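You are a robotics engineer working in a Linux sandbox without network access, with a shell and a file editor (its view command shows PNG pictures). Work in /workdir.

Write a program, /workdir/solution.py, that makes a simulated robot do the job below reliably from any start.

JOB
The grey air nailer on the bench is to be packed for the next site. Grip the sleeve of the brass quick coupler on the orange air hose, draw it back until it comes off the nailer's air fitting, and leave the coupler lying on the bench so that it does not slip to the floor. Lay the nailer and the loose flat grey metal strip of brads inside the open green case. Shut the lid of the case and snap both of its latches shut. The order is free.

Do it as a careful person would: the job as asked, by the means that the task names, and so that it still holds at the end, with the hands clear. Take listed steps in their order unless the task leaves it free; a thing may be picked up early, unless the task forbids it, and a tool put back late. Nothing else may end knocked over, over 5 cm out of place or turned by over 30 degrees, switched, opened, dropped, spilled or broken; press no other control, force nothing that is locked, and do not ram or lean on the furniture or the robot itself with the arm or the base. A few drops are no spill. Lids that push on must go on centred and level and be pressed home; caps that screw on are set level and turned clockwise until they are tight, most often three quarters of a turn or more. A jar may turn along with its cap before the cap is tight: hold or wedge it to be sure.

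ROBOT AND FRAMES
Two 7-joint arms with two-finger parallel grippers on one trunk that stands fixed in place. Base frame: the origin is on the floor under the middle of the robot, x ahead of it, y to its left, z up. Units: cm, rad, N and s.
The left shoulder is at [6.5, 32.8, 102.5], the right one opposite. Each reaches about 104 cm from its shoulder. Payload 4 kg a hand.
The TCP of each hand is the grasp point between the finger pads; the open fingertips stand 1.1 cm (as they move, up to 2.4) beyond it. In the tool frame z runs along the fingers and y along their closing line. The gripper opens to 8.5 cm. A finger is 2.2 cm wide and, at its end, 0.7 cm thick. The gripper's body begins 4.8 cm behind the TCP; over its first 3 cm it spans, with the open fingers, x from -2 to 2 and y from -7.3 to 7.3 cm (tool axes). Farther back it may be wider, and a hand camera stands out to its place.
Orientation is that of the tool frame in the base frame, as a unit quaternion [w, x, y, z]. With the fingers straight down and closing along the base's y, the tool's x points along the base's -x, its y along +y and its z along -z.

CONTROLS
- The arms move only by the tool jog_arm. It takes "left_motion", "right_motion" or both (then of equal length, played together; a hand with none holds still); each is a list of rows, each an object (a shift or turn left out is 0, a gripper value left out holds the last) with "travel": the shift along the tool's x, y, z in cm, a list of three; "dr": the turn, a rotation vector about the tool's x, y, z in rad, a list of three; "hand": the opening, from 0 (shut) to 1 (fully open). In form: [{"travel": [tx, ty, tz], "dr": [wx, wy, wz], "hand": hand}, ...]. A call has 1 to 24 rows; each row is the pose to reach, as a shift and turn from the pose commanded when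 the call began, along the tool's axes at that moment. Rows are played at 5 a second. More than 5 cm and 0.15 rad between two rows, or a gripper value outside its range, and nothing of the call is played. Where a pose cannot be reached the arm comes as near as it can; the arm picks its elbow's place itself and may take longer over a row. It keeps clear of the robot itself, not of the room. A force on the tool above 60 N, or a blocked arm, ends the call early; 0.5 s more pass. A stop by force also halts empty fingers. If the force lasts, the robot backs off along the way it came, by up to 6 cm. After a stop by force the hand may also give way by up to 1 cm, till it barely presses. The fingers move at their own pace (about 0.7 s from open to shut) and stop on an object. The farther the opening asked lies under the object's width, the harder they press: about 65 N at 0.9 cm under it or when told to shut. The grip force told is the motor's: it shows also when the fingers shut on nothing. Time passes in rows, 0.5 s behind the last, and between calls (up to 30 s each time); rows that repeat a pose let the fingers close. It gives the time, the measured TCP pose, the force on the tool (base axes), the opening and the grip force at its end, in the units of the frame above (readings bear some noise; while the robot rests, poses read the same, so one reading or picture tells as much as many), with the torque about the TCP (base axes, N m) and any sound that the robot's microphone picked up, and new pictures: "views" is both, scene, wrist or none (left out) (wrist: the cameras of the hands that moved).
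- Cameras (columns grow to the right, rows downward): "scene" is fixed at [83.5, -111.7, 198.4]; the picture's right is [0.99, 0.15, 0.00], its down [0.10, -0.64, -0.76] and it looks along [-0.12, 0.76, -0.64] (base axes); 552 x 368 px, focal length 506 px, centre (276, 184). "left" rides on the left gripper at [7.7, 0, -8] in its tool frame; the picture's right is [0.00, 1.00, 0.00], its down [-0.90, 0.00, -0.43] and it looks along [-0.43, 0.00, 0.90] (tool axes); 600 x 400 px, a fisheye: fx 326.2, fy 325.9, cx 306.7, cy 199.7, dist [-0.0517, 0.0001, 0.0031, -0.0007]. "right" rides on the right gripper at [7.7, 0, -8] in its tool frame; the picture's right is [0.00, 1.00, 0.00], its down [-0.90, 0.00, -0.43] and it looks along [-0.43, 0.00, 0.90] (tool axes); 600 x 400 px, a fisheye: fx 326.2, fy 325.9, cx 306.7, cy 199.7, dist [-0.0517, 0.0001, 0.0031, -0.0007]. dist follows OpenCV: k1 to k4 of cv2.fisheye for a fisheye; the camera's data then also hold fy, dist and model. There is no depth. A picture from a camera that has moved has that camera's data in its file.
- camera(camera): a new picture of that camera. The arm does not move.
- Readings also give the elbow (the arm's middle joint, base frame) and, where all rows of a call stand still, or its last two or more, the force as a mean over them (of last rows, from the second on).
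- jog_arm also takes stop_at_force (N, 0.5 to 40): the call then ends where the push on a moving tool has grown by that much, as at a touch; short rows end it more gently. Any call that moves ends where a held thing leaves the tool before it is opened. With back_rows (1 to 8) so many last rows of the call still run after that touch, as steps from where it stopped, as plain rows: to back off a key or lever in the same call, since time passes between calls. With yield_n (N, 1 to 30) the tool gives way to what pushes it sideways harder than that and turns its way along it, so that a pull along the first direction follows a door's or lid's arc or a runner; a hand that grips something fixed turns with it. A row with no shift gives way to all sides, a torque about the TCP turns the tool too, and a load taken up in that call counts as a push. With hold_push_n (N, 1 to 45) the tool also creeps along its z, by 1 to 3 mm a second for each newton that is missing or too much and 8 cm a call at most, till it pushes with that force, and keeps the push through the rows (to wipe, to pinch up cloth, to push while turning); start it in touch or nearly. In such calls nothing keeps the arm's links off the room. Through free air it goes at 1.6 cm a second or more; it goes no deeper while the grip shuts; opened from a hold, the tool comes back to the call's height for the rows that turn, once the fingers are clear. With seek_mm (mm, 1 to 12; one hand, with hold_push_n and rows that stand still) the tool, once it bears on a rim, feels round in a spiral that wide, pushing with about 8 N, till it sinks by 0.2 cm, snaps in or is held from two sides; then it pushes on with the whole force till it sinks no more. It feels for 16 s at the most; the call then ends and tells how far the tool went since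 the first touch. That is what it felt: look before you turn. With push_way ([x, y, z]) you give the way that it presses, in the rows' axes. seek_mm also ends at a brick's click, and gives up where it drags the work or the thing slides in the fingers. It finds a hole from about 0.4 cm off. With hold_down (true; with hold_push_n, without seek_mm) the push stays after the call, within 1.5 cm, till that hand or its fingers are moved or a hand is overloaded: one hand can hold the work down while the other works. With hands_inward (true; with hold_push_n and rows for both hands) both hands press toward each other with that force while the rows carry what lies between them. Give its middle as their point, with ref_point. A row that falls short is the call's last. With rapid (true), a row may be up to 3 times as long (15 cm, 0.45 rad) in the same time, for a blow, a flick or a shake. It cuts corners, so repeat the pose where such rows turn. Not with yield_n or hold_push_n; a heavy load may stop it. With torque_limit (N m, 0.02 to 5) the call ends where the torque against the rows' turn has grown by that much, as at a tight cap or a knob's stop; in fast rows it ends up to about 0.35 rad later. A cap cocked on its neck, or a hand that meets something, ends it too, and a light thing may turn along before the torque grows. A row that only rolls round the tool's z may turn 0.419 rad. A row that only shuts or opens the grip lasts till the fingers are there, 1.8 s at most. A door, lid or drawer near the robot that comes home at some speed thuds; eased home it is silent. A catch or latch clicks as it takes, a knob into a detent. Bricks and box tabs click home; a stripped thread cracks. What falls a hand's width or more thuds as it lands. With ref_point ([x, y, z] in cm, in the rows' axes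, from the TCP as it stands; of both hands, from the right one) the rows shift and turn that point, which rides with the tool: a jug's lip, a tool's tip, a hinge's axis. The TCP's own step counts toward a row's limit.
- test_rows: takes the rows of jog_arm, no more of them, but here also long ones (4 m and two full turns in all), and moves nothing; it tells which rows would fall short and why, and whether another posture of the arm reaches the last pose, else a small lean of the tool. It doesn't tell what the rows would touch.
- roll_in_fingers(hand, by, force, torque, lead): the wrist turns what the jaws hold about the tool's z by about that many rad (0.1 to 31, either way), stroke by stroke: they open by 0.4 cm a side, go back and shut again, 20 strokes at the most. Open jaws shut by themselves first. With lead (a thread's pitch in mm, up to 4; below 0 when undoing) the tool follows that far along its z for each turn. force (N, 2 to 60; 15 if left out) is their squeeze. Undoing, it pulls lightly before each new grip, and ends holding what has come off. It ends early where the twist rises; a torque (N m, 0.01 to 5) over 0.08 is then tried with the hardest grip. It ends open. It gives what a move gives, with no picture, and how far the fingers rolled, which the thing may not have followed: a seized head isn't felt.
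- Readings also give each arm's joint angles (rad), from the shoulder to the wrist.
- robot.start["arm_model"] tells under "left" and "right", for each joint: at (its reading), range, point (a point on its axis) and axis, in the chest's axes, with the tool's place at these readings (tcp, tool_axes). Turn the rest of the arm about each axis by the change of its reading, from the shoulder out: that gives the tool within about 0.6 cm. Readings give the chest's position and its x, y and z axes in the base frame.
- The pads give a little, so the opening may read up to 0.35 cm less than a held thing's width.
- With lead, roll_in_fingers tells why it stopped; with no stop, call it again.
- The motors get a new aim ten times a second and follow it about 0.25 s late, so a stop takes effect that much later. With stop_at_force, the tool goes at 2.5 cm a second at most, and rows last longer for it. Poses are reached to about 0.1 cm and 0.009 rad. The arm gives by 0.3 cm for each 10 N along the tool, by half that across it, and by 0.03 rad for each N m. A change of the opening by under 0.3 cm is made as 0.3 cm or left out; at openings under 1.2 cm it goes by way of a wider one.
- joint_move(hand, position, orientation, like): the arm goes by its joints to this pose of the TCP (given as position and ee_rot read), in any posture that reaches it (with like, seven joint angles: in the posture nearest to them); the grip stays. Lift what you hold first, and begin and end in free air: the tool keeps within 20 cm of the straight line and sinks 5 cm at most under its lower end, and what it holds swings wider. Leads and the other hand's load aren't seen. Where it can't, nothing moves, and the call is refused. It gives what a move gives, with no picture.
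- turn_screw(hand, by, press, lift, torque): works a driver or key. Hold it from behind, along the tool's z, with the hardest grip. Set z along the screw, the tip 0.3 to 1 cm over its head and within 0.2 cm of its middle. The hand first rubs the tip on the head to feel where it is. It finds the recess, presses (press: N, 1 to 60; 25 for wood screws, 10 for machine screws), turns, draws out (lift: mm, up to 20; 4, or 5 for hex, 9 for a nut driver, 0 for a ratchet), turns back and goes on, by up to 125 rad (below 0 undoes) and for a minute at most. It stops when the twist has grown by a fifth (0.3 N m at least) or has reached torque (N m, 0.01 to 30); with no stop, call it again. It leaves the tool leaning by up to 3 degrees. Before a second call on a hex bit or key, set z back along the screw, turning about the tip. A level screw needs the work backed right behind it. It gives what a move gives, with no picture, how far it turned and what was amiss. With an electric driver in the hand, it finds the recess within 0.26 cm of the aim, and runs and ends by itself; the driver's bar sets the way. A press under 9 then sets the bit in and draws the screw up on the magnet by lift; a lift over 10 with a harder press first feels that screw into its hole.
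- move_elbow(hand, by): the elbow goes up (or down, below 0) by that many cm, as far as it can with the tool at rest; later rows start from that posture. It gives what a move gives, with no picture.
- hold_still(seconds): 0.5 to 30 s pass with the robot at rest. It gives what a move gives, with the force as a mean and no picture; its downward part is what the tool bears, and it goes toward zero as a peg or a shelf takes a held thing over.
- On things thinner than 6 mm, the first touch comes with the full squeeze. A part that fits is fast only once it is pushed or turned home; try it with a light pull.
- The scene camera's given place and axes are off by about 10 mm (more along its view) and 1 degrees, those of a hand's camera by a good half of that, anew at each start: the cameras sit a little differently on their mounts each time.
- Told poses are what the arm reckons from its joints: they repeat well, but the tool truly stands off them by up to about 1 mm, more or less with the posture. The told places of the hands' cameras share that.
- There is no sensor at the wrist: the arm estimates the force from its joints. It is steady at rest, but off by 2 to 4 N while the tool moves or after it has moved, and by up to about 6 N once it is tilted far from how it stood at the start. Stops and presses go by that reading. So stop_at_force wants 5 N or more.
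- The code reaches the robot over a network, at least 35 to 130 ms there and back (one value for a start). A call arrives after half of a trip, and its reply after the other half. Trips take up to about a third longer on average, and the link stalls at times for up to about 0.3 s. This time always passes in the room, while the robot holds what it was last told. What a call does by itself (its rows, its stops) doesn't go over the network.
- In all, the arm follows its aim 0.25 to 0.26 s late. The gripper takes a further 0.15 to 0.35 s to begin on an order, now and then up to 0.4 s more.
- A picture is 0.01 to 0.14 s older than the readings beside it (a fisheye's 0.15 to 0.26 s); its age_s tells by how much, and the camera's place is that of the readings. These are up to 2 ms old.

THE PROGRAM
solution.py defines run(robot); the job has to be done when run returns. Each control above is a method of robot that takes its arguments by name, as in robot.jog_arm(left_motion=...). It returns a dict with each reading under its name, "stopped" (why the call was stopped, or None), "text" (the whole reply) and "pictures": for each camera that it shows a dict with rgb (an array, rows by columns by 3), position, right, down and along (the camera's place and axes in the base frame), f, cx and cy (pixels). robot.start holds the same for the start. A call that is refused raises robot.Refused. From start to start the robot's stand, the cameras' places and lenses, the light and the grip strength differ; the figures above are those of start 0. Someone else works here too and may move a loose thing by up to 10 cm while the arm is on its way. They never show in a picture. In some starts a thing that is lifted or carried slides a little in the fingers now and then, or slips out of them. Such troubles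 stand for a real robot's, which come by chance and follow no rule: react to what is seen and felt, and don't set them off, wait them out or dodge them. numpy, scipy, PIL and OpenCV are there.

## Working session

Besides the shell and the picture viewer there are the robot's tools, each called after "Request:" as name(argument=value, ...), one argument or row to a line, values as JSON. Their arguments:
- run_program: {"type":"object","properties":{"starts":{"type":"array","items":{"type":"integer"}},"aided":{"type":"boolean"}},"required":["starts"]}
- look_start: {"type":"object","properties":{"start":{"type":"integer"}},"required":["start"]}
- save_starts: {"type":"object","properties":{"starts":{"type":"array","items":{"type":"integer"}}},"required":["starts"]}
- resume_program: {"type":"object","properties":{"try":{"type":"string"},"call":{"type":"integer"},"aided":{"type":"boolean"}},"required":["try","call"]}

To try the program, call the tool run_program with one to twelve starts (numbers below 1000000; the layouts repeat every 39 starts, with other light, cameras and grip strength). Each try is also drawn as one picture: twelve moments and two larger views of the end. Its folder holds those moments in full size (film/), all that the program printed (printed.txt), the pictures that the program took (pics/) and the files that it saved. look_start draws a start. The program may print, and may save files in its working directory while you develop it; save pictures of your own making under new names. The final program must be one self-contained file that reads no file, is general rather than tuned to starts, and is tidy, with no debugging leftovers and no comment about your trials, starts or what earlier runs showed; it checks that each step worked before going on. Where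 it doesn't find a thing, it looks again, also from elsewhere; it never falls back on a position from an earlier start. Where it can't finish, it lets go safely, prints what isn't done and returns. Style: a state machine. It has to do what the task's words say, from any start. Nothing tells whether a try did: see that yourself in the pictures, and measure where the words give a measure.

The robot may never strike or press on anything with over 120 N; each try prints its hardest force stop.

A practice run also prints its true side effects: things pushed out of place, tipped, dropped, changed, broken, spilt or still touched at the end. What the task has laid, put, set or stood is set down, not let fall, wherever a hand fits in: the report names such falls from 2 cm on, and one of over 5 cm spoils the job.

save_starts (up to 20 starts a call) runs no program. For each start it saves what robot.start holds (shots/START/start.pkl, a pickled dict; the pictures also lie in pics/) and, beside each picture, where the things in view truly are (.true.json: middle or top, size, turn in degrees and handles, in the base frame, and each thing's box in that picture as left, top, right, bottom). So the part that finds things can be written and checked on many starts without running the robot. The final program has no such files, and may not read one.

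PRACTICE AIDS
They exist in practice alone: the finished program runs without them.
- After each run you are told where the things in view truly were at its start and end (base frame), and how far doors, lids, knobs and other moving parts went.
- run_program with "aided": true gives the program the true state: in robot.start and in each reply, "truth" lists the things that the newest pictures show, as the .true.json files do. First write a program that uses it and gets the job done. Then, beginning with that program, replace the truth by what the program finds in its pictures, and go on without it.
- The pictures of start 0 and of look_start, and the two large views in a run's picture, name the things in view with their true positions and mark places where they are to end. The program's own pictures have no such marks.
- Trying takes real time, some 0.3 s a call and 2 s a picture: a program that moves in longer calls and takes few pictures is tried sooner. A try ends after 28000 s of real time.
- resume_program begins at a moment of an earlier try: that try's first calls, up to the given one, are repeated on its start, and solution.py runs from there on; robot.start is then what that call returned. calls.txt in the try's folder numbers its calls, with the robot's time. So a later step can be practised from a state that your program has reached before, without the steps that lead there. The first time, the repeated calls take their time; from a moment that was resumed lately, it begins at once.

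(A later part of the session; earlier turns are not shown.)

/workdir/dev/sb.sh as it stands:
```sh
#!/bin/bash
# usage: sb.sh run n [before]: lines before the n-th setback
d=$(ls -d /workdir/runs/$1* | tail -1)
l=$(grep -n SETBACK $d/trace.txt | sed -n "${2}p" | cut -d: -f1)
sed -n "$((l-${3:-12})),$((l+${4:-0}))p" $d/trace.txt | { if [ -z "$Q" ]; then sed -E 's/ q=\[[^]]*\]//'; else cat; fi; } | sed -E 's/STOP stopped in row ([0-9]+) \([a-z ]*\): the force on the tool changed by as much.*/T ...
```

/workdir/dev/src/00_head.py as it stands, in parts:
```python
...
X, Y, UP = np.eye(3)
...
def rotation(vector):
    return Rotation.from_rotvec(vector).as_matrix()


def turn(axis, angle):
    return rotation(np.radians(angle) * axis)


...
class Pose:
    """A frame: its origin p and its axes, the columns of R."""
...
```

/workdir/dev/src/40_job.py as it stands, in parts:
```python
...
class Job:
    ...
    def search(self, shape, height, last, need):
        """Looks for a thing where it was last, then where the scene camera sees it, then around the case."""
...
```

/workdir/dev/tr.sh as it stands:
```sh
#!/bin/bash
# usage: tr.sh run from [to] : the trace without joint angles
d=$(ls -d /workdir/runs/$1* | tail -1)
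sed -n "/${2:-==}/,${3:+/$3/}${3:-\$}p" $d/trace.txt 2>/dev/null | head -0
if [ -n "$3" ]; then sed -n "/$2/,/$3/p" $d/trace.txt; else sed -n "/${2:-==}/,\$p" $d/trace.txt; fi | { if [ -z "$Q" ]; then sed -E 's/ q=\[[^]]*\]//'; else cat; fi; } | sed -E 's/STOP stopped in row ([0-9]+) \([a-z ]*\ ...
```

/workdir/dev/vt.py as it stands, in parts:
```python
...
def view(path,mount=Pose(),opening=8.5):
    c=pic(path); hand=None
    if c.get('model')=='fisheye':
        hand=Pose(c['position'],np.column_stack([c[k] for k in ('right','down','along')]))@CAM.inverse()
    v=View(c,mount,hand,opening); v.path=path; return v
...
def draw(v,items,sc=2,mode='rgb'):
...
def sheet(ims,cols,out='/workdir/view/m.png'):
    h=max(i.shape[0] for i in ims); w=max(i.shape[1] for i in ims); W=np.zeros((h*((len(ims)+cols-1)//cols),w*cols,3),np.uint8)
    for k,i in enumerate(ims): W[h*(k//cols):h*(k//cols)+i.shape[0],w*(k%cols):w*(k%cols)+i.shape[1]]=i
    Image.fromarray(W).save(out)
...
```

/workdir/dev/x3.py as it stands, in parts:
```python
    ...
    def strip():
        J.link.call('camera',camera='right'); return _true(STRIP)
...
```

Request:
run_program(
  starts=[4,6,7,8,9,10],
  aided=true,
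)

```text
start 4: the program ran to its end; ended at 361 s after 217 calls; force stops 0; side effects: none; picture: runs/025_start4/film.png
truly, at the start (base frame, cm): air hose coupler middle [44.5, -8.5, 93.0], turned -180.0 degrees; brad nailer middle [40.5, -20.9, 93.0], turned -180.0 degrees; sanding case middle [39.5, -59.8, 94.2], turned -72.0 degrees; brad strip middle [29.0, -7.0, 90.1], turned 90.0 degrees; sanding case lid middle [57.4, -54.0, 111.7], turned to 100.0 degrees (shut 0.0, open 100.0); sanding case latch middle [22.9, -53.9, 95.7], turned to 70.0 degrees (shut 0.0, open 70.0); sanding case latch middle [29.5, -74.4, 95.7], turned to 70.0 degrees (shut 0.0, open 70.0); nailer safety nose middle [31.0, -28.0, 93.0], slid to -0.0 (shut 0.0, open 0.7); nailer trigger middle [41.2, -23.3, 93.0], slid to -0.0 (shut 0.0, open 0.7); nailer magazine cover middle [34.2, -19.4, 93.8], slid to 0.0 (shut 0.0, open 12.5); driver bit middle [69.3, -35.4, 121.5], turned 7.0 degrees; driver bit middle [69.4, -32.3, 121.5], turned -24.0 degrees; driver bit middle [69.3, -26.1, 121.5], turned -3.0 degrees; driver bit middle [70.3, -28.6, 121.5], turned 19.0 degrees; driver bit middle [70.2, -23.6, 121.5], turned -5.0 degrees; driver bit middle [70.1, -21.2, 121.5], turned -2.0 degrees
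truly, at the end (base frame, cm): air hose coupler middle [44.3, -4.7, 91.4], turned -180.0 degrees; brad nailer middle [39.9, -54.9, 93.4], turned -161.0 degrees; sanding case middle [39.7, -59.8, 94.2], turned -72.0 degrees; sanding case lid middle [42.1, -59.0, 99.2], turned to -0.0 degrees (shut 0.0, open 100.0); sanding case latch middle [25.0, -53.3, 98.3], turned to 0.0 degrees (shut 0.0, open 70.0); sanding case latch middle [31.8, -73.8, 98.3], turned to 0.0 degrees (shut 0.0, open 70.0)
truly, parts that move: sanding case lid turns from 0 (shut) to 100 (open) degrees: 100 at the start, -0 to 100 on the way, -0 at the end; sanding case latch turns from 0 (shut) to 70 (open) degrees: 70 at the start, 0 to 70 on the way, 0 at the end; sanding case latch turns from 0 (shut) to 70 (open) degrees: 70 at the start, 0.9 to 70 on the way, 0.9 at the end; nailer safety nose slides from 0 (shut) to 7 (open) mm: -0 at the start, -0 to -0 on the way, -0 at the end; nailer trigger slides from 0 (shut) to 7 (open) mm: -0 at the start, -0 to -0 on the way, -0 at the end; nailer magazine cover slides from 0 (shut) to 125 (open) mm: 0 at the start, 0 to 0 on the way, 0 at the end; sanding case latch turns from 0 (shut) to 70 (open) degrees: 0 at the start, 0 to 0 on the way, 0 at the end; sanding case latch turns from 0 (shut) to 70 (open) degrees: -0 at the start, -0 to -0 on the way, -0 at the end
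the nailer is packed

start 6: the program ran to its end; ended at 376 s after 224 calls; force stops 0; side effects: none; picture: runs/025_start6/film.png
truly, at the start (base frame, cm): air hose coupler middle [44.6, 25.4, 93.0], turned -135.0 degrees; brad nailer middle [50.5, 13.9, 93.0], turned -135.0 degrees; sanding case middle [77.3, -14.4, 94.2], turned -27.0 degrees; brad strip middle [32.5, 15.6, 90.1], turned 135.0 degrees; sanding case lid middle [85.8, 2.4, 111.7], turned to 100.0 degrees (shut 0.0, open 100.0); sanding case latch middle [61.3, -21.9, 95.7], turned to 70.0 degrees (shut 0.0, open 70.0); sanding case latch middle [80.6, -31.7, 95.7], turned to 70.0 degrees (shut 0.0, open 70.0); nailer magazine cover middle [44.9, 10.5, 93.8], slid to 0.0 (shut 0.0, open 12.5); driver bit middle [67.9, 37.0, 121.5], turned 46.0 degrees; nailer trigger middle [52.7, 12.7, 93.0], slid to -0.0 (shut 0.0, open 0.7); driver bit middle [69.9, 36.2, 121.5], turned 34.0 degrees; driver bit middle [71.6, 34.6, 121.5], turned 43.0 degrees; driver bit middle [73.4, 32.9, 121.5], turned 40.0 degrees; driver bit middle [74.5, 30.6, 121.5], turned 42.0 degrees; nailer safety nose middle [48.8, 2.1, 93.0], slid to -0.0 (shut 0.0, open 0.7); driver bit middle [77.0, 29.5, 121.5], turned 64.0 degrees
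truly, at the end (base frame, cm): air hose coupler middle [41.7, 27.9, 91.4], turned -135.0 degrees; brad nailer middle [73.2, -10.0, 93.4], turned -27.0 degrees; sanding case middle [77.4, -14.3, 94.2], turned -27.0 degrees; sanding case lid middle [78.5, -12.1, 99.2], turned to -0.0 degrees (shut 0.0, open 100.0); sanding case latch middle [62.4, -20.1, 98.3], turned to 0.0 degrees (shut 0.0, open 70.0); sanding case latch middle [81.7, -29.8, 98.3], turned to 0.0 degrees (shut 0.0, open 70.0); driver bit middle [67.9, 37.0, 121.5], turned 46.0 degrees
truly, parts that move: sanding case lid turns from 0 (shut) to 100 (open) degrees: 100 at the start, -0 to 100 on the way, -0 at the end; sanding case latch turns from 0 (shut) to 70 (open) degrees: 70 at the start, -0 to 70 on the way, 0 at the end; sanding case latch turns from 0 (shut) to 70 (open) degrees: 70 at the start, 4 to 70 on the way, 4.4 at the end; nailer magazine cover slides from 0 (shut) to 125 (open) mm: 0 at the start, 0 to 0 on the way, 0 at the end; nailer trigger slides from 0 (shut) to 7 (open) mm: -0 at the start, -0 to -0 on the way, -0 at the end; nailer safety nose slides from 0 (shut) to 7 (open) mm: -0 at the start, -0 to -0 on the way, -0 at the end; sanding case latch turns from 0 (shut) to 70 (open) degrees: 0 at the start, 0 to 0 on the way, 0 at the end; sanding case latch turns from 0 (shut) to 70 (open) degrees: 4.4 at the start, -0 to 4.4 on the way, 0 at the end
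the nailer is packed

start 7: the program ran to its end; ended at 363 s after 224 calls; force stops 0; side effects: none; picture: runs/025_start7/film.png
truly, at the start (base frame, cm): air hose coupler middle [44.5, -8.5, 93.0], turned -180.0 degrees; brad nailer middle [40.5, -20.9, 93.0], turned -180.0 degrees; sanding case middle [39.5, -59.8, 94.2], turned -72.0 degrees; brad strip middle [29.0, -7.0, 90.1], turned 90.0 degrees; sanding case lid middle [57.4, -54.0, 111.7], turned to 100.0 degrees (shut 0.0, open 100.0); sanding case latch middle [22.9, -53.9, 95.7], turned to 70.0 degrees (shut 0.0, open 70.0); sanding case latch middle [29.5, -74.4, 95.7], turned to 70.0 degrees (shut 0.0, open 70.0); nailer safety nose middle [31.0, -28.0, 93.0], slid to -0.0 (shut 0.0, open 0.7); nailer trigger middle [41.2, -23.3, 93.0], slid to -0.0 (shut 0.0, open 0.7); nailer magazine cover middle [34.2, -19.4, 93.8], slid to 0.0 (shut 0.0, open 12.5); driver bit middle [69.3, -35.4, 121.5], turned 7.0 degrees; driver bit middle [69.4, -32.3, 121.5], turned -24.0 degrees; driver bit middle [69.3, -26.1, 121.5], turned -3.0 degrees; driver bit middle [70.2, -23.6, 121.5], turned -5.0 degrees; driver bit middle [70.1, -18.8, 121.5], turned -11.0 degrees; carpenter pencil middle [74.4, -43.4, 121.6], turned -88.0 degrees
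truly, at the end (base frame, cm): air hose coupler middle [44.3, -4.7, 91.4], turned -180.0 degrees; brad nailer middle [40.2, -54.5, 93.4], turned -163.0 degrees; sanding case middle [39.7, -59.8, 94.2], turned -72.0 degrees; sanding case lid middle [42.1, -59.0, 99.2], turned to -0.0 degrees (shut 0.0, open 100.0); sanding case latch middle [25.1, -53.1, 98.3], turned to 0.0 degrees (shut 0.0, open 70.0); sanding case latch middle [31.7, -73.7, 98.3], turned to 0.0 degrees (shut 0.0, open 70.0)
truly, parts that move: sanding case lid turns from 0 (shut) to 100 (open) degrees: 100 at the start, -0 to 100 on the way, -0 at the end; sanding case latch turns from 0 (shut) to 70 (open) degrees: 70 at the start, 70 to 70 on the way, 70 at the end; sanding case latch turns from 0 (shut) to 70 (open) degrees: 70 at the start, 70 to 70 on the way, 70 at the end; nailer safety nose slides from 0 (shut) to 7 (open) mm: -0 at the start, -0 to -0 on the way, -0 at the end; nailer trigger slides from 0 (shut) to 7 (open) mm: -0 at the start, -0 to -0 on the way, -0 at the end; nailer magazine cover slides from 0 (shut) to 125 (open) mm: 0 at the start, 0 to 0 on the way, 0 at the end; sanding case latch turns from 0 (shut) to 70 (open) degrees: 4.1 at the start, 2.3 to 4.4 on the way, 2.3 at the end; sanding case latch turns from 0 (shut) to 70 (open) degrees: 70 at the start, 70 to 70 on the way, 70 at the end
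grip_nailer: joint_move was refused: it found no way there; nothing moved
the nailer is packed

start 8: the program ran to its end; ended at 380 s after 224 calls; force stops 0; side effects: none; picture: runs/025_start8/film.png
truly, at the start (base frame, cm): air hose coupler middle [41.0, 21.9, 93.0], turned -135.0 degrees; brad nailer middle [46.9, 10.3, 93.0], turned -135.0 degrees; sanding case middle [73.7, -17.9, 94.2], turned -27.0 degrees; brad strip middle [29.0, 12.0, 90.1], turned 135.0 degrees; sanding case lid middle [82.3, -1.1, 111.7], turned to 100.0 degrees (shut 0.0, open 100.0); sanding case latch middle [57.8, -25.5, 95.7], turned to 70.0 degrees (shut 0.0, open 70.0); sanding case latch middle [77.0, -35.3, 95.7], turned to 70.0 degrees (shut 0.0, open 70.0); driver bit middle [64.4, 33.5, 121.5], turned 46.0 degrees; driver bit middle [66.4, 32.7, 121.5], turned 34.0 degrees; driver bit middle [68.1, 31.0, 121.5], turned 43.0 degrees; nailer magazine cover middle [41.4, 7.0, 93.8], slid to 0.0 (shut 0.0, open 12.5); nailer trigger middle [49.2, 9.2, 93.0], slid to -0.0 (shut 0.0, open 0.7); driver bit middle [69.9, 29.4, 121.5], turned 40.0 degrees; driver bit middle [71.0, 27.1, 121.5], turned 42.0 degrees; driver bit middle [73.5, 25.9, 121.5], turned 64.0 degrees; nailer safety nose middle [45.3, -1.4, 93.0], slid to -0.0 (shut 0.0, open 0.7)
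truly, at the end (base frame, cm): air hose coupler middle [38.0, 24.4, 91.4], turned -135.0 degrees; brad nailer middle [69.5, -13.6, 93.4], turned -27.0 degrees; sanding case middle [73.8, -17.9, 94.2], turned -27.0 degrees; sanding case lid middle [74.9, -15.6, 99.2], turned to -0.0 degrees (shut 0.0, open 100.0); sanding case latch middle [58.8, -23.6, 98.3], turned to 0.0 degrees (shut 0.0, open 70.0); sanding case latch middle [78.1, -33.4, 98.3], turned to 0.0 degrees (shut 0.0, open 70.0); driver bit middle [64.4, 33.5, 121.5], turned 46.0 degrees; driver bit middle [66.4, 32.7, 121.5], turned 34.0 degrees
truly, parts that move: sanding case lid turns from 0 (shut) to 100 (open) degrees: 100 at the start, -0 to 100 on the way, -0 at the end; sanding case latch turns from 0 (shut) to 70 (open) degrees: 70 at the start, 70 to 70 on the way, 70 at the end; sanding case latch turns from 0 (shut) to 70 (open) degrees: 70 at the start, 70 to 70 on the way, 70 at the end; nailer magazine cover slides from 0 (shut) to 125 (open) mm: 0 at the start, 0 to 0 on the way, 0 at the end; nailer trigger slides from 0 (shut) to 7 (open) mm: -0 at the start, -0 to -0 on the way, -0 at the end; nailer safety nose slides from 0 (shut) to 7 (open) mm: -0 at the start, -0 to -0 on the way, -0 at the end; sanding case latch turns from 0 (shut) to 70 (open) degrees: 3.8 at the start, -0 to 4.4 on the way, 0 at the end; sanding case latch turns from 0 (shut) to 70 (open) degrees: 70 at the start, 0 to 70 on the way, 0 at the end
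the nailer is packed

start 9: the program ran to its end; ended at 368 s after 231 calls; force stops 0; side effects: none; picture: runs/025_start9/film.png
truly, at the start (base frame, cm): air hose coupler middle [44.6, 25.4, 93.0], turned -135.0 degrees; brad nailer middle [50.5, 13.9, 93.0], turned -135.0 degrees; sanding case middle [77.3, -14.4, 94.2], turned -27.0 degrees; brad strip middle [32.5, 15.6, 90.1], turned 135.0 degrees; sanding case lid middle [85.8, 2.4, 111.7], turned to 100.0 degrees (shut 0.0, open 100.0); sanding case latch middle [61.3, -21.9, 95.7], turned to 70.0 degrees (shut 0.0, open 70.0); sanding case latch middle [80.6, -31.7, 95.7], turned to 70.0 degrees (shut 0.0, open 70.0); nailer magazine cover middle [44.9, 10.5, 93.8], slid to 0.0 (shut 0.0, open 12.5); nailer trigger middle [52.7, 12.7, 93.0], slid to -0.0 (shut 0.0, open 0.7); driver bit middle [69.9, 36.2, 121.5], turned 34.0 degrees; driver bit middle [71.6, 34.6, 121.5], turned 43.0 degrees; driver bit middle [73.4, 32.9, 121.5], turned 40.0 degrees; driver bit middle [74.5, 30.6, 121.5], turned 42.0 degrees; nailer safety nose middle [48.8, 2.1, 93.0], slid to -0.0 (shut 0.0, open 0.7); driver bit middle [79.0, 26.2, 121.5], turned 21.0 degrees
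truly, at the end (base frame, cm): air hose coupler middle [41.7, 28.0, 91.4], turned -135.0 degrees; brad nailer middle [73.3, -9.4, 93.4], turned -26.0 degrees; sanding case middle [77.8, -14.1, 94.2], turned -26.0 degrees; sanding case lid middle [78.9, -11.8, 99.2], turned to -0.0 degrees (shut 0.0, open 100.0); sanding case latch middle [62.8, -20.0, 98.3], turned to 0.0 degrees (shut 0.0, open 70.0); sanding case latch middle [82.3, -29.5, 98.3], turned to 0.0 degrees (shut 0.0, open 70.0)
truly, parts that move: sanding case lid turns from 0 (shut) to 100 (open) degrees: 100 at the start, -0 to 100 on the way, -0 at the end; sanding case latch turns from 0 (shut) to 70 (open) degrees: 70 at the start, 70 to 70 on the way, 70 at the end; sanding case latch turns from 0 (shut) to 70 (open) degrees: 70 at the start, 70 to 70 on the way, 70 at the end; nailer magazine cover slides from 0 (shut) to 125 (open) mm: 0 at the start, 0 to 0 on the way, 0 at the end; nailer trigger slides from 0 (shut) to 7 (open) mm: -0 at the start, -0 to -0 on the way, -0 at the end; nailer safety nose slides from 0 (shut) to 7 (open) mm: -0 at the start, -0 to -0 on the way, -0 at the end; sanding case latch turns from 0 (shut) to 70 (open) degrees: 3.6 at the start, 3.6 to 3.6 on the way, 3.6 at the end; sanding case latch turns from 0 (shut) to 70 (open) degrees: 4.3 at the start, 0 to 4.3 on the way, 0 at the end
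the nailer is packed

start 10: the program ran to its end; ended at 375 s after 219 calls; force stops 0; side effects: none; picture: runs/025_start10/film.png
truly, at the start (base frame, cm): air hose coupler middle [44.5, -8.5, 93.0], turned -180.0 degrees; brad nailer middle [40.5, -20.9, 93.0], turned -180.0 degrees; sanding case middle [39.5, -59.8, 94.2], turned -72.0 degrees; brad strip middle [29.0, -7.0, 90.1], turned 90.0 degrees; sanding case lid middle [57.4, -54.0, 111.7], turned to 100.0 degrees (shut 0.0, open 100.0); sanding case latch middle [22.9, -53.9, 95.7], turned to 70.0 degrees (shut 0.0, open 70.0); sanding case latch middle [29.5, -74.4, 95.7], turned to 70.0 degrees (shut 0.0, open 70.0); nailer safety nose middle [31.0, -28.0, 93.0], slid to -0.0 (shut 0.0, open 0.7); nailer trigger middle [41.2, -23.3, 93.0], slid to -0.0 (shut 0.0, open 0.7); nailer magazine cover middle [34.2, -19.4, 93.8], slid to 0.0 (shut 0.0, open 12.5); carpenter pencil middle [74.4, -43.4, 121.6], turned -88.0 degrees; carpenter pencil middle [68.5, -61.7, 121.6], turned -84.0 degrees
truly, at the end (base frame, cm): air hose coupler middle [44.2, -4.6, 91.4], turned -180.0 degrees; sanding case middle [39.6, -59.8, 94.2], turned -72.0 degrees; sanding case lid middle [42.0, -59.0, 99.2], turned to -0.0 degrees (shut 0.0, open 100.0); sanding case latch middle [24.9, -53.3, 98.3], turned to 0.0 degrees (shut 0.0, open 70.0); sanding case latch middle [31.7, -73.8, 98.3], turned to 0.0 degrees (shut 0.0, open 70.0)
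truly, parts that move: sanding case lid turns from 0 (shut) to 100 (open) degrees: 100 at the start, -0 to 100 on the way, -0 at the end; sanding case latch turns from 0 (shut) to 70 (open) degrees: 70 at the start, -0 to 70 on the way, 0 at the end; sanding case latch turns from 0 (shut) to 70 (open) degrees: 70 at the start, 4.3 to 70 on the way, 4.3 at the end; nailer safety nose slides from 0 (shut) to 7 (open) mm: -0 at the start, -0 to -0 on the way, -0 at the end; nailer trigger slides from 0 (shut) to 7 (open) mm: -0 at the start, -0 to -0 on the way, -0 at the end; nailer magazine cover slides from 0 (shut) to 125 (open) mm: 0 at the start, 0 to 0 on the way, 0 at the end; sanding case latch turns from 0 (shut) to 70 (open) degrees: 70 at the start, 70 to 70 on the way, 70 at the end; sanding case latch turns from 0 (shut) to 70 (open) degrees: 0 at the start, 0 to 0 on the way, 0 at the end
the nailer is packed
```

```bash
cd /workdir; cat > dev/summ2.py <<'EOF'
import sys,re,glob,collections
for pat in sys.argv[1:]:
  for d in sorted(glob.glob(f'/workdir/runs/{pat}*')):
    st='';sc=collections.OrderedDict();ev=[];pl={};clicks=[];last=''
    for l in open(d+'/trace.txt'):
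        m=re.match(r'== (\w+)',l)
        if m: st=m[1]
        m=re.search(r'fit (\w+) n=(\d) score ([\d.]+)',l)
        if m: sc.setdefault(st[:7]+':'+m[1][:2],[]).append(m[3][1:] if m[3][0]=='0' else '1')
        m=re.search(r'area \w+ [\d.]+ -> ([\d.]+)',l)
        if m: sc.setdefault('area',[]).append(m[1])
        m=re.search(r'plan \w+ \[(.*)\]',l)
        if m and m[1]: pl[st]=max(pl.get(st,0),min(float(x) for x in m[1].split(',')))
        if 'SETBACK' in l or 'thud' in l: ev.append(l.strip()[:110])
        if 'left the tool' in l and 'SETBACK' not in l: ev.append('LT:'+st)
        if 'click' in l and 'heard' in l:
            m=re.search(r'F=\[.*, (.*)\] w=(\S+) g=(\S+)',prev); clicks.append(m.groups() if m else None)
        if l.startswith('  [') and 'picture' not in l: prev,last=last,l
    print(d[14:],' '.join(f"{k}={'/'.join(v)}" for k,v in sc.items() if not k.startswith(('find_ed','shut_li','raise')))); print('   plan>8',{k:v for k,v in pl.items() if v>8},'clicks',clicks,ev)
EOF
python3 dev/summ2.py 025; grep -h "    case \[" runs/02[125]*/trace.txt | sed -E 's/.*tilt 0.0 err (\[[^]]*\] \S+) nailer.*err/\1/'
```

```text
025_start10 survey:OP=.78/.86 survey:NA=.84/.59 survey:ST=.99 slide_s:ST=.88/1/.80/1/.82 stow_st:ST=.65/.47/.50 stow_st:OP=.85 grip_na:NA=.81/.47 area=0.8/9.3/9.8 stow_na:NA=.35/.40/.72 stow_na:OP=.78 snap_la:SH=.85/.82
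   plan>8 {'shut_lid': 8.6, 'raise_latch': 9.8} clicks [('25.4', '4.47', '13.5'), ('15.0', '5.8', '6.9')] ['LT:slide_strip', 'LT:snap_latch', 'LT:snap_latch']
025_start4 survey:OP=.90/.66 survey:NA=.86/.48 survey:ST=1 slide_s:ST=.93/.98/1/1/.95 stow_st:ST=.93/.52/.52 stow_st:OP=.84 grip_na:NA=.81/.43 area=1.3/8.1/7.7 stow_na:NA=.48/.33/.71 stow_na:OP=.88 snap_la:SH=.80/.82
   plan>8 {'shut_lid': 8.4, 'raise_latch': 10.1} clicks [('16.7', '5.8', '7.2'), ('19.9', '5.2', '14.6')] ['LT:slide_strip', 'LT:snap_latch']
025_start6 survey:OP=.74/.65 survey:NA=.83/.52 survey:ST=.97 slide_s:ST=1/1/1/.93/.93 stow_st:ST=.42/.74 stow_st:OP=.72 grip_na:NA=.84/.50 area=0.5/9.8/9.2 stow_na:NA=.50/.64/.55/.57 stow_na:OP=.68 snap_la:SH=.84/.93
   plan>8 {} clicks [('15.7', '5.81', '6.2'), ('21.2', '4.81', '9.9')] []
025_start7 survey:OP=.87/.56 survey:NA=.91/.47 survey:ST=.99 slide_s:ST=.90/.98/.88/.93/.82 stow_st:ST=.75/.53/.55 stow_st:OP=.77 grip_na:NA=.83/.55 area=0.9/9.5/8.7 stow_na:NA=.72/.40/.68 stow_na:OP=.86 snap_la:SH=.76/.77
   plan>8 {'shut_lid': 8.6, 'raise_latch': 10.3} clicks [('29.3', '4.68', '22.9'), ('25.2', '4.59', '17.2')] ['!! SETBACK grip_nailer joint_move was refused: it found no way there; nothing moved']
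025_start8 survey:OP=.93/.51 survey:NA=.86/.44 survey:ST=1 slide_s:ST=1/1/1/1/.95 stow_st:ST=.90/.79 stow_st:OP=.85 grip_na:NA=.74/.40 area=1.1/8.0/7.4 stow_na:NA=.55/.50/.62 stow_na:OP=.88 snap_la:SH=.73/.79
   plan>8 {'grip_nailer': 8.9} clicks [('22.4', '4.76', '7.9'), ('15.9', '5.77', '4.6')] ['LT:snap_latch', 'LT:snap_latch', 'LT:snap_latch']
025_start9 survey:OP=.90/.69 survey:NA=.95/.59 survey:ST=.99 slide_s:ST=1/1/1/.95/.95 stow_st:ST=.75/.81 stow_st:OP=.74 grip_na:NA=.82/.43 area=0.2/9.0/8.3 stow_na:NA=.40/.40/.61 stow_na:OP=.83 snap_la:SH=.70/.84
   plan>8 {} clicks [('15.9', '5.71', '5.8'), ('26.0', '3.84', '23.3')] ['LT:snap_latch']
[-0.07 -0.08  0.15] 0.0 [-0.13  0.01  0.15] 0.1
[ 0.21  0.13 -0.31] 0.2 [-0.04  0.08 -0.31] 0.4
[-0.08 -0.1   0.13] 0.0 [-0.14 -0.    0.14] 0.1
[ 0.23  0.26 -0.39] 0.3 [-0.08  0.09 -0.39] 0.3
[ 0.11 -0.12  0.01] 0.1 [-0.06 -0.01  0.13] 0.1
[0.26 0.07 0.2 ] -0.1 [0.15 0.15 0.11] 0.1
[ 0.08 -0.03 -0.11] 0.2 [-0.11  0.1   0.01] 0.1
[ 0.09 -0.11  0.09] 0.1 [-0.07 -0.01  0.22] 0.1
[ 0.17  0.29 -0.44] 0.3 [-0.1   0.09 -0.5 ] 0.4
[ 0.26  0.04 -0.24] 0.3 [ 0.    0.14 -0.12] 0.3
[ 0.19  0.14 -0.45] 0.3 [-0.11  0.03 -0.35] 0.3
[ 0.13  0.37 -0.41] 0.4 [-0.18  0.15 -0.29] 0.4
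```

```bash
cd /workdir; for r in 022_start1 022_start3 022_start5 025_start4 025_start6 025_start7 025_start8 025_start9 025_start10; do echo $r; dev/tr.sh $r "== stow_nailer" "== shut_lid" | grep -E "truth brad nailer|TOUCH" | awk '/truth/{printf "%s|", $6" "$8} /TOUCH/{printf " T "} END{print ""}'; done; Q=1 dev/sb.sh 025_start7 1 8 8
```

```text
022_start1
95.7] 90|104.8] 90|104.7] 90|97.6] 90| T 93.4] 90|
022_start3
96.0] 90|95.6] 90|100.4] 90|104.8] 91|104.8] 91|104.9] 95|98.1] 92| T 93.4] 90|93.4] 90|
022_start5
96.0] 90|96.0] 90|100.5] 90|105.0] 91|104.9] 90|97.9] 90| T 93.4] 90|93.4] 90|
025_start4
95.6] 89|95.6] 90|104.7] 90|104.7] 90|97.5] 90| T 93.4] 90|
025_start6
95.3] 90|95.4] 90|95.5] 90|100.2] 91|104.8] 91|104.9] 91|105.0] 95|97.8] 92| T 93.4] 90|93.4] 90|
025_start7
95.6] 90|95.6] 90|104.6] 90|104.5] 90|97.5] 90| T 93.4] 90|
025_start8
95.7] 90|95.7] 90|100.3] 90|104.7] 90|104.7] 90|104.7] 90|104.8] 90|97.6] 90| T 93.4] 90|93.4] 90|
025_start9
95.5] 90|95.5] 90|100.2] 89|104.7] 90|105.1] 95|97.5] 91| T 93.4] 90|93.4] 90|
025_start10
95.6] 89|95.6] 90|104.6] 90|104.7] 90|104.6] 90|97.5] 90| T 93.4] 90|
    fit STRIP n=1 score 0.53 [ 43.01 -68.2   90.16] yaw 17.6 tilt 0.0 err [ 0.11  0.   -0.24] 0.6
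    fit STRIP n=8 score 0.55 [ 43.   -68.2   90.16] yaw -162.4 tilt 0.0 err [ 0.1   0.   -0.24] 0.6
== grip_nailer after call 86 clock 152.6 cpu 9
  [87] joi 0 t=156.5 r p=[46.65, -52.1, 138.12] F=[-0.9, -1.3, -2.0] w=4.17 g=0.0 q=[-0.07, 0.01, 0.37, 0.94, 0.0, 1.55, 0.57] 
  [88] joi 0 t=159.4 r p=[24.34, -43.9, 163.35] F=[-0.5, -2.1, -3.0] w=4.17 g=0.1 q=[0.38, -0.45, 0.25, 0.59, 0.24, 1.66, -0.2] 
   REFUSED joint_move joint_move was refused: it found no way there; nothing moved
    plan right [27.5, 6.9, 4.6, 5.6]
!! SETBACK grip_nailer joint_move was refused: it found no way there; nothing moved
== let_go after call 88 clock 159.4 cpu 10
== grip_nailer after call 88 clock 159.4 cpu 10
  [89] joi 0 t=161.6 r p=[34.14, -30.76, 143.62] F=[-0.9, -3.5, -0.2] w=4.17 g=0.1 q=[0.38, -0.32, 0.19, 1.02, 0.02, 1.71, -0.53] 
  [90] joi 0 t=166.3 r p=[44.49, -20.3, 105.73] F=[-0.1, 0.4, 0.9] w=4.17 g=0.0 q=[0.35, 0.24, 0.05, 1.55, -0.01, 1.36, -1.87] 
    plan right [28.1, 6.8, 4.3, 5.4]
  [91] jog 2 t=167.7 r p=[44.52, -20.29, 105.84] F=[-0.2, 0.3, 0.5] w=6.16 g=0.1 q=[0.35, 0.24, 0.05, 1.55, -0.01, 1.36, -1.87] 
    fit NAILER n=1 score 0.83 [ 44.42 -17.87  92.88] yaw 90.4 tilt 0.0 err [-0.08  0.13 -0.12] 0.4
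```

```bash
cd /workdir; cat > dev/rv.py <<'EOF'
"""replays the fits of a run: fits(run) gives (state, shape name, picture file, pose, score, opening)"""
exec(open('/workdir/dev/vt.py').read())
import re
def fits(run):
    d=glob.glob(f'/workdir/runs/{run}*')[0]; files=sorted(f for f in glob.glob(d+'/pics/*.png') if not f.split('/')[-1].startswith('000'))
    k=-1; st=''; w=8.5; out=[]; last={}; mounts={}
    L=open(d+'/trace.txt').read().splitlines()
    for l in L:
        m=re.match(r'\s+mount (\w+) \[(.*)\] \[(.*)\]',l)
        if m: mounts[m[1]]=Pose(np.array(m[2].split(),float),rotation(np.radians(np.array(m[3].split(),float))))
    for l in L:
        m=re.match(r'== (\w+)',l)
        if m: st=m[1]
        m=re.search(r' r p=.* w=(\S+)',l)
        if m: w=float(m[1])
        m=re.search(r'picture (\w+)',l)
        if m: k+=1; last[m[1]]=(files[k],w)
        m=re.search(r'fit (\w+) n=(\d) score (\S+) \[([^]]*)\] yaw (\S+)',l)
        if m and 'right' in last: out.append((st,m[1],last['right'][0],Pose(np.array(m[4].split(),float),turn(UP,float(m[5]))),float(m[3]),last['right'][1],mounts.get('right',Pose())))
    return out
EOF
cat > dev/t6.py <<'EOF'
exec(open('/workdir/dev/rv.py').read())
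ims=[]
for run,st,sh,i in (('025_start10','stow_strip','STRIP',1),('025_start6','stow_strip','STRIP',0),('025_start10','stow_nailer','NAILER',0),('025_start4','stow_nailer','NAILER',1)):
    _,_,f,po,sc,w,m=[x for x in fits(run) if x[:2]==(st,sh)][i]
    v=view(f,m,w); print(f,sc)
    ims+= [draw(v,[(globals()[sh],po)],1),draw(v,[(globals()[sh],po)],1,'grey')]
sheet(ims,2)
EOF
python3 dev/t6.py
```

```text
/workdir/runs/025_start10/pics/106_right.png 0.47
/workdir/runs/025_start6/pics/089_right.png 0.42
/workdir/runs/025_start10/pics/137_right.png 0.35
/workdir/runs/025_start4/pics/141_right.png 0.33
```

View /workdir/view/m.png

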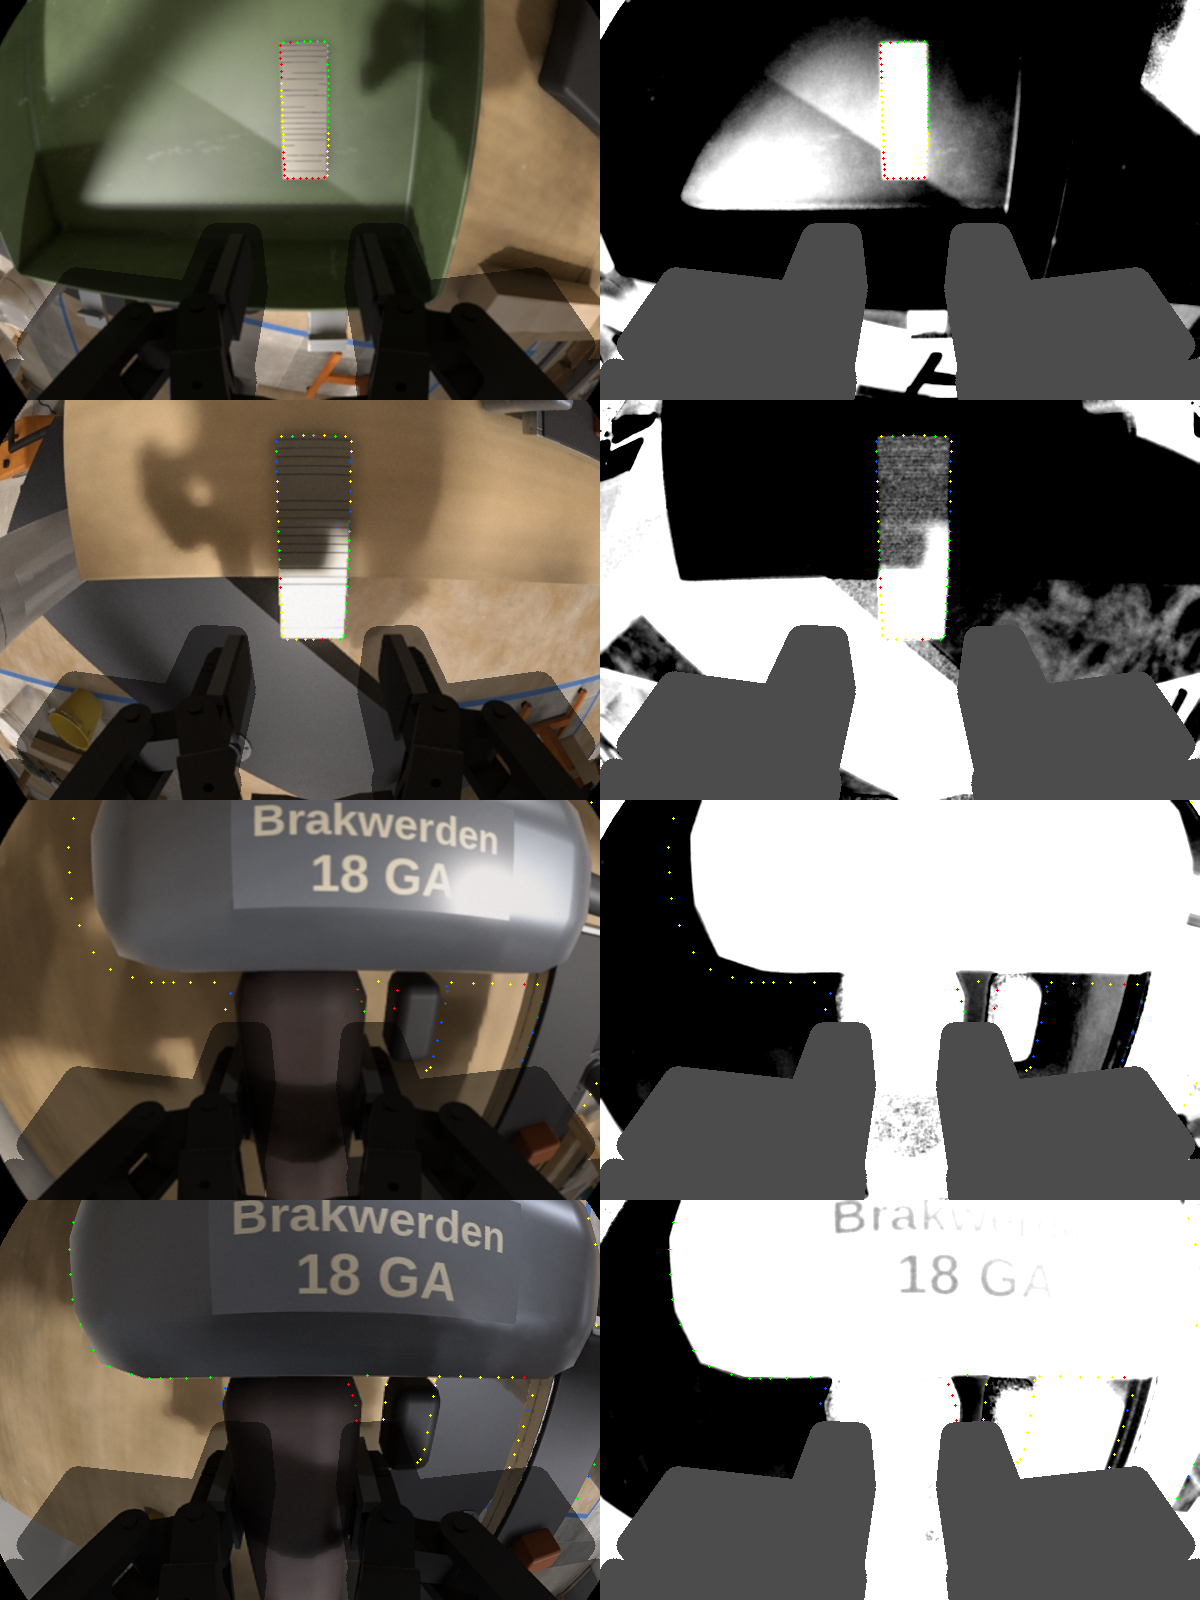

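```bash
cd /workdir; ls; ls dev dev/src; wc -l dev/src/*; cat dev/src/00_head.py dev/src/10_models.py
```

```text
dev
pics
runs
shots
solution.py
start0
view
dev:
build.sh
cal_test.py
col.py
debug.py
e1.py
e2.py
e3.py
e4.py
e5.py
e6.py
e7.py
ed.py
geo.py
kin0.py
lib0.py
mont.py
p1.py
p2.py
p3.py
p4.py
p5.py
p6.py
p7.py
pr.sh
pt.py
rv.py
sb.sh
src
summ.py
summ2.py
t1.py
t2.py
t3.py
t4.py
t5.py
t6.py
tr.sh
vt.py
x1.py
x2.py
x3.py

dev/src:
00_head.py
10_models.py
20_vision.py
25_seek.py
30_arm.py
40_job.py
  140 dev/src/00_head.py
   57 dev/src/10_models.py
  135 dev/src/20_vision.py
   24 dev/src/25_seek.py
  249 dev/src/30_arm.py
  552 dev/src/40_job.py
 1157 total
"""Packs the air nailer and its strip of brads into the green case, and latches the case.

Lengths are in cm, forces in N, and angles in degrees unless they belong to a joint.
"""
import itertools
import re

import cv2
import numpy as np
from numpy.linalg import norm
from scipy.spatial import ConvexHull
from scipy.spatial.transform import Rotation

X, Y, UP = np.eye(3)


# ---------------------------------------------------------------- geometry

def unit(v):
    return v / norm(v, axis=-1, keepdims=True)


def level(v):
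    """The horizontal direction of a vector."""
    return unit(np.array([v[0], v[1], 0.0]))


def rotation(vector):
    return Rotation.from_rotvec(vector).as_matrix()


def turn(axis, angle):
    return rotation(np.radians(angle) * axis)


def axes(z, x):
    """Axes with z as given and x as near to the given one as it can be."""
    z = unit(z)
    x = unit(x - z * (x @ z))
    return np.column_stack([x, np.cross(z, x), z])


class Pose:
    """A frame: its origin p and its axes, the columns of R."""

    def __init__(self, p=(0, 0, 0), R=np.eye(3)):
        self.p, self.R = np.array(p, float), R
        self.x, self.y, self.z = R.T

    def __matmul__(self, other):
        return Pose(self.at(other.p), self.R @ other.R)

    def __add__(self, shift):
        return Pose(self.p + shift, self.R)

    def inverse(self):
        return Pose(-self.p @ self.R, self.R.T)

    def at(self, points):
        return self.p + np.asarray(points) @ self.R.T

    def local(self, points):
        return (points - self.p) @ self.R

    def back(self, distance):
        return self + -distance * self.z

    def twist_to(self, other):
        return Rotation.from_matrix(self.R.T @ other.R).as_rotvec()

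    def steps_to(self, other, stride=4.0, twist=0.13):
        """Evenly spaced poses on the straight way to another pose."""
        shift, spin = other.p - self.p, self.twist_to(other)
        count = max(1, int(np.ceil(max(norm(shift) / stride, norm(spin) / twist))))
        return [Pose(self.p + shift * k / count, self.R @ rotation(spin * k / count))
                for k in range(1, count + 1)]


class Solid:
    """A convex body, with points strung along its edges."""

    def __init__(self, corners, spacing):
        hull = ConvexHull(corners)
        self.normals, self.offsets = hull.equations[:, :3], hull.equations[:, 3]
        beads = []
        for i, (face, neighbours) in enumerate(zip(hull.simplices, hull.neighbors)):
            for k, j in enumerate(neighbours):
                if j > i and self.normals[i] @ self.normals[j] < 0.9999:
                    a, b = hull.points[np.delete(face, k)]
                    count = max(1, round(norm(b - a) / spacing))
                    beads += [(a + (b - a) * (n + 0.5) / count, unit(b - a), (i, j)) for n in range(count)]
        self.beads, self.tangents, self.faces = map(np.array, zip(*beads))

    def outline(self, eye):
        """The edge points that bound the body as seen from eye, and the way out at each."""
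        facing = (self.normals @ eye + self.offsets > 0)[self.faces]
        rim = facing[:, 0] != facing[:, 1]
        outward = unit(np.cross(self.tangents[rim], self.beads[rim] - eye))
        side = np.einsum('ij,ikj->i', outward, self.normals[self.faces[rim]])
        return self.beads[rim], outward * np.sign(side)[:, None]

    def crossed(self, eye, rays):
        """Which of these rays from eye go through the body."""
        slope = rays @ self.normals.T
        reach = -(self.normals @ eye + self.offsets) / np.where(slope == 0, 1e-9, slope)
        leave = np.where(slope >= 0, reach, np.inf).min(1)
        return (np.where(slope < 0, reach, -np.inf).max(1) < leave) & (leave > 0)

    def distance(self, points):
        """A lower bound of the distance to the body, negative inside."""
        return (points @ self.normals.T + self.offsets).max(-1)


def box(xs, ys, zs, radius=0.0):
    """A box between these limits, with its edges rounded."""
    limits = np.sort([xs, ys, zs], axis=1)
    middle, half = limits.mean(1), np.diff(limits)[:, 0] / 2
    bulges = unit(np.array(list(itertools.product((0, 1), repeat=3))[1:]))
    signs = np.array(list(itertools.product((-1, 1), repeat=3)))
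    return middle + (signs[:, None] * (half - radius + radius * bulges)).reshape(-1, 3)


class Shape:
    """A thing's look: convex bodies of one colour. grain is the step in which it is searched for."""

    def __init__(self, colour, grain, *bodies):
        self.colour, self.grain = colour, grain
        self.solids = [Solid(body, grain / 2) for body in bodies]
        self.corners = np.vstack(bodies)

    def outline(self, eye):
        points, outward = map(np.vstack, zip(*(solid.outline(eye) for solid in self.solids)))
        beside = points + 0.2 * outward - eye
        free = ~np.any([solid.crossed(eye, beside) for solid in self.solids], axis=0)
        return points[free], outward[free]

    def distance(self, points):
        return np.min([solid.distance(points) for solid in self.solids], axis=0)


# ---------------------------------------------------------------- the things

# The case: origin on the bench under the middle of the hinge, x along the hinge, y to the back.
CASE_SIDES, CASE_ENDS, CASE_FLOOR, CASE_RIM = (-18.0, 18.0), (-26.4, -0.2), 0.4, 8.55
CASE_MIDDLE = np.array([0, np.mean(CASE_ENDS), 0])
LID_OPEN, LID_TOP, HINGE_HEIGHT = 100.0, 9.75, 8.6
LATCH_PIVOTS = {'left latch': (-10.8, -27.0, 5.5), 'right latch': (10.8, -27.0, 5.5)}


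def lid_frame(angle):
    return Pose(HINGE_HEIGHT * UP, turn(X, -angle))


def case_shape(lid_angle):
    return Shape('green', 2.5, box(CASE_SIDES, CASE_ENDS, (0, CASE_RIM), 0.5),
                 lid_frame(lid_angle).at(box(CASE_SIDES, CASE_ENDS, (0, LID_TOP - HINGE_HEIGHT), 0.3)))


OPEN_CASE, SHUT_CASE = case_shape(LID_OPEN), case_shape(0)

# The nailer: origin in the middle of the handle, x to the air fitting, y to the nose.
NAILER = Shape('grey', 1.2,
               box((-13, -7), (-4.9, 8.1), (-3, 3), 2.2),
               box((-7.2, 5.4), (-1.75, 1.75), (-1.8, 1.8), 1.2),
               box((5, 6.1), (-1.5, 11.5), (-3, 3), 0.4),
               box((-8.8, 4.9), (8.2, 12.3), (-0.5, 1.1), 0.15),
               box((-10.65, -9.35), (8.1, 12.9), (-0.65, 0.65), 0.4),
               box((-6.9, -4.1), (2.7, 3.9), (-0.6, 0.6), 0.3))
NAILER_MIDDLE, NAILER_HALF_SIZE = np.array([-2.9, 4.6, 0]), np.array([10.2, 9.5, 3.0])
NAILER_AXIS_HEIGHT, HANDLE_WIDTH = 3.0, 3.6

# The coupler's sleeve: origin in its middle, x to the hose.
SLEEVE_ON_NAILER, SLEEVE_WIDTH = Pose((9.5, 0, 0)), 2.2

# The strip: origin under its middle, x along it.
STRIP_LENGTH, STRIP_WIDTH = 10.0, 3.2
STRIP = Shape('grey', 0.9, box(np.multiply(STRIP_LENGTH, (-0.5, 0.5)), np.multiply(STRIP_WIDTH, (-0.5, 0.5)), (0, 0.18)))

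# The hand, in the tool's frame. The balls (x, y, z, radius) cover its body first, then its fingers.
WIDEST, FINGER_HALF_WIDTH, FINGER_THICKNESS = 8.5, 1.1, 0.7
HAND_BALLS = np.array([(0, 0, -24, 5), (0, 0, -18, 5), (0, 0, -12, 4.5), (6, 0, -16, 4.5), (7.7, 0, -9, 2.8),
                       (0, 4.5, -5, 3), (0, -4.5, -5, 3), (0, 4.6, 0, 1.5), (0, -4.6, 0, 1.5)])


def finger_reach(opening):
    """How far the fingertips stand beyond the TCP."""
    return float(np.interp(opening, (3, 4, 6, WIDEST), (2.4, 2.27, 1.9, 1.1)))


def finger_points(opening):
    """Points along the outer edges of the fingers and their links."""
    tip = finger_reach(opening)
    bends = (FINGER_HALF_WIDTH, opening / 2 + FINGER_THICKNESS, tip), (1.4, opening / 2 + 3.3, tip - 4.3), (2, 7, -6)
    edge = np.vstack([np.linspace(a, b, 4) for a, b in zip(bends, bends[1:])])
    return np.vstack([edge * (x, y, 1) for x in (-1, 1) for y in (-1, 1)])
```

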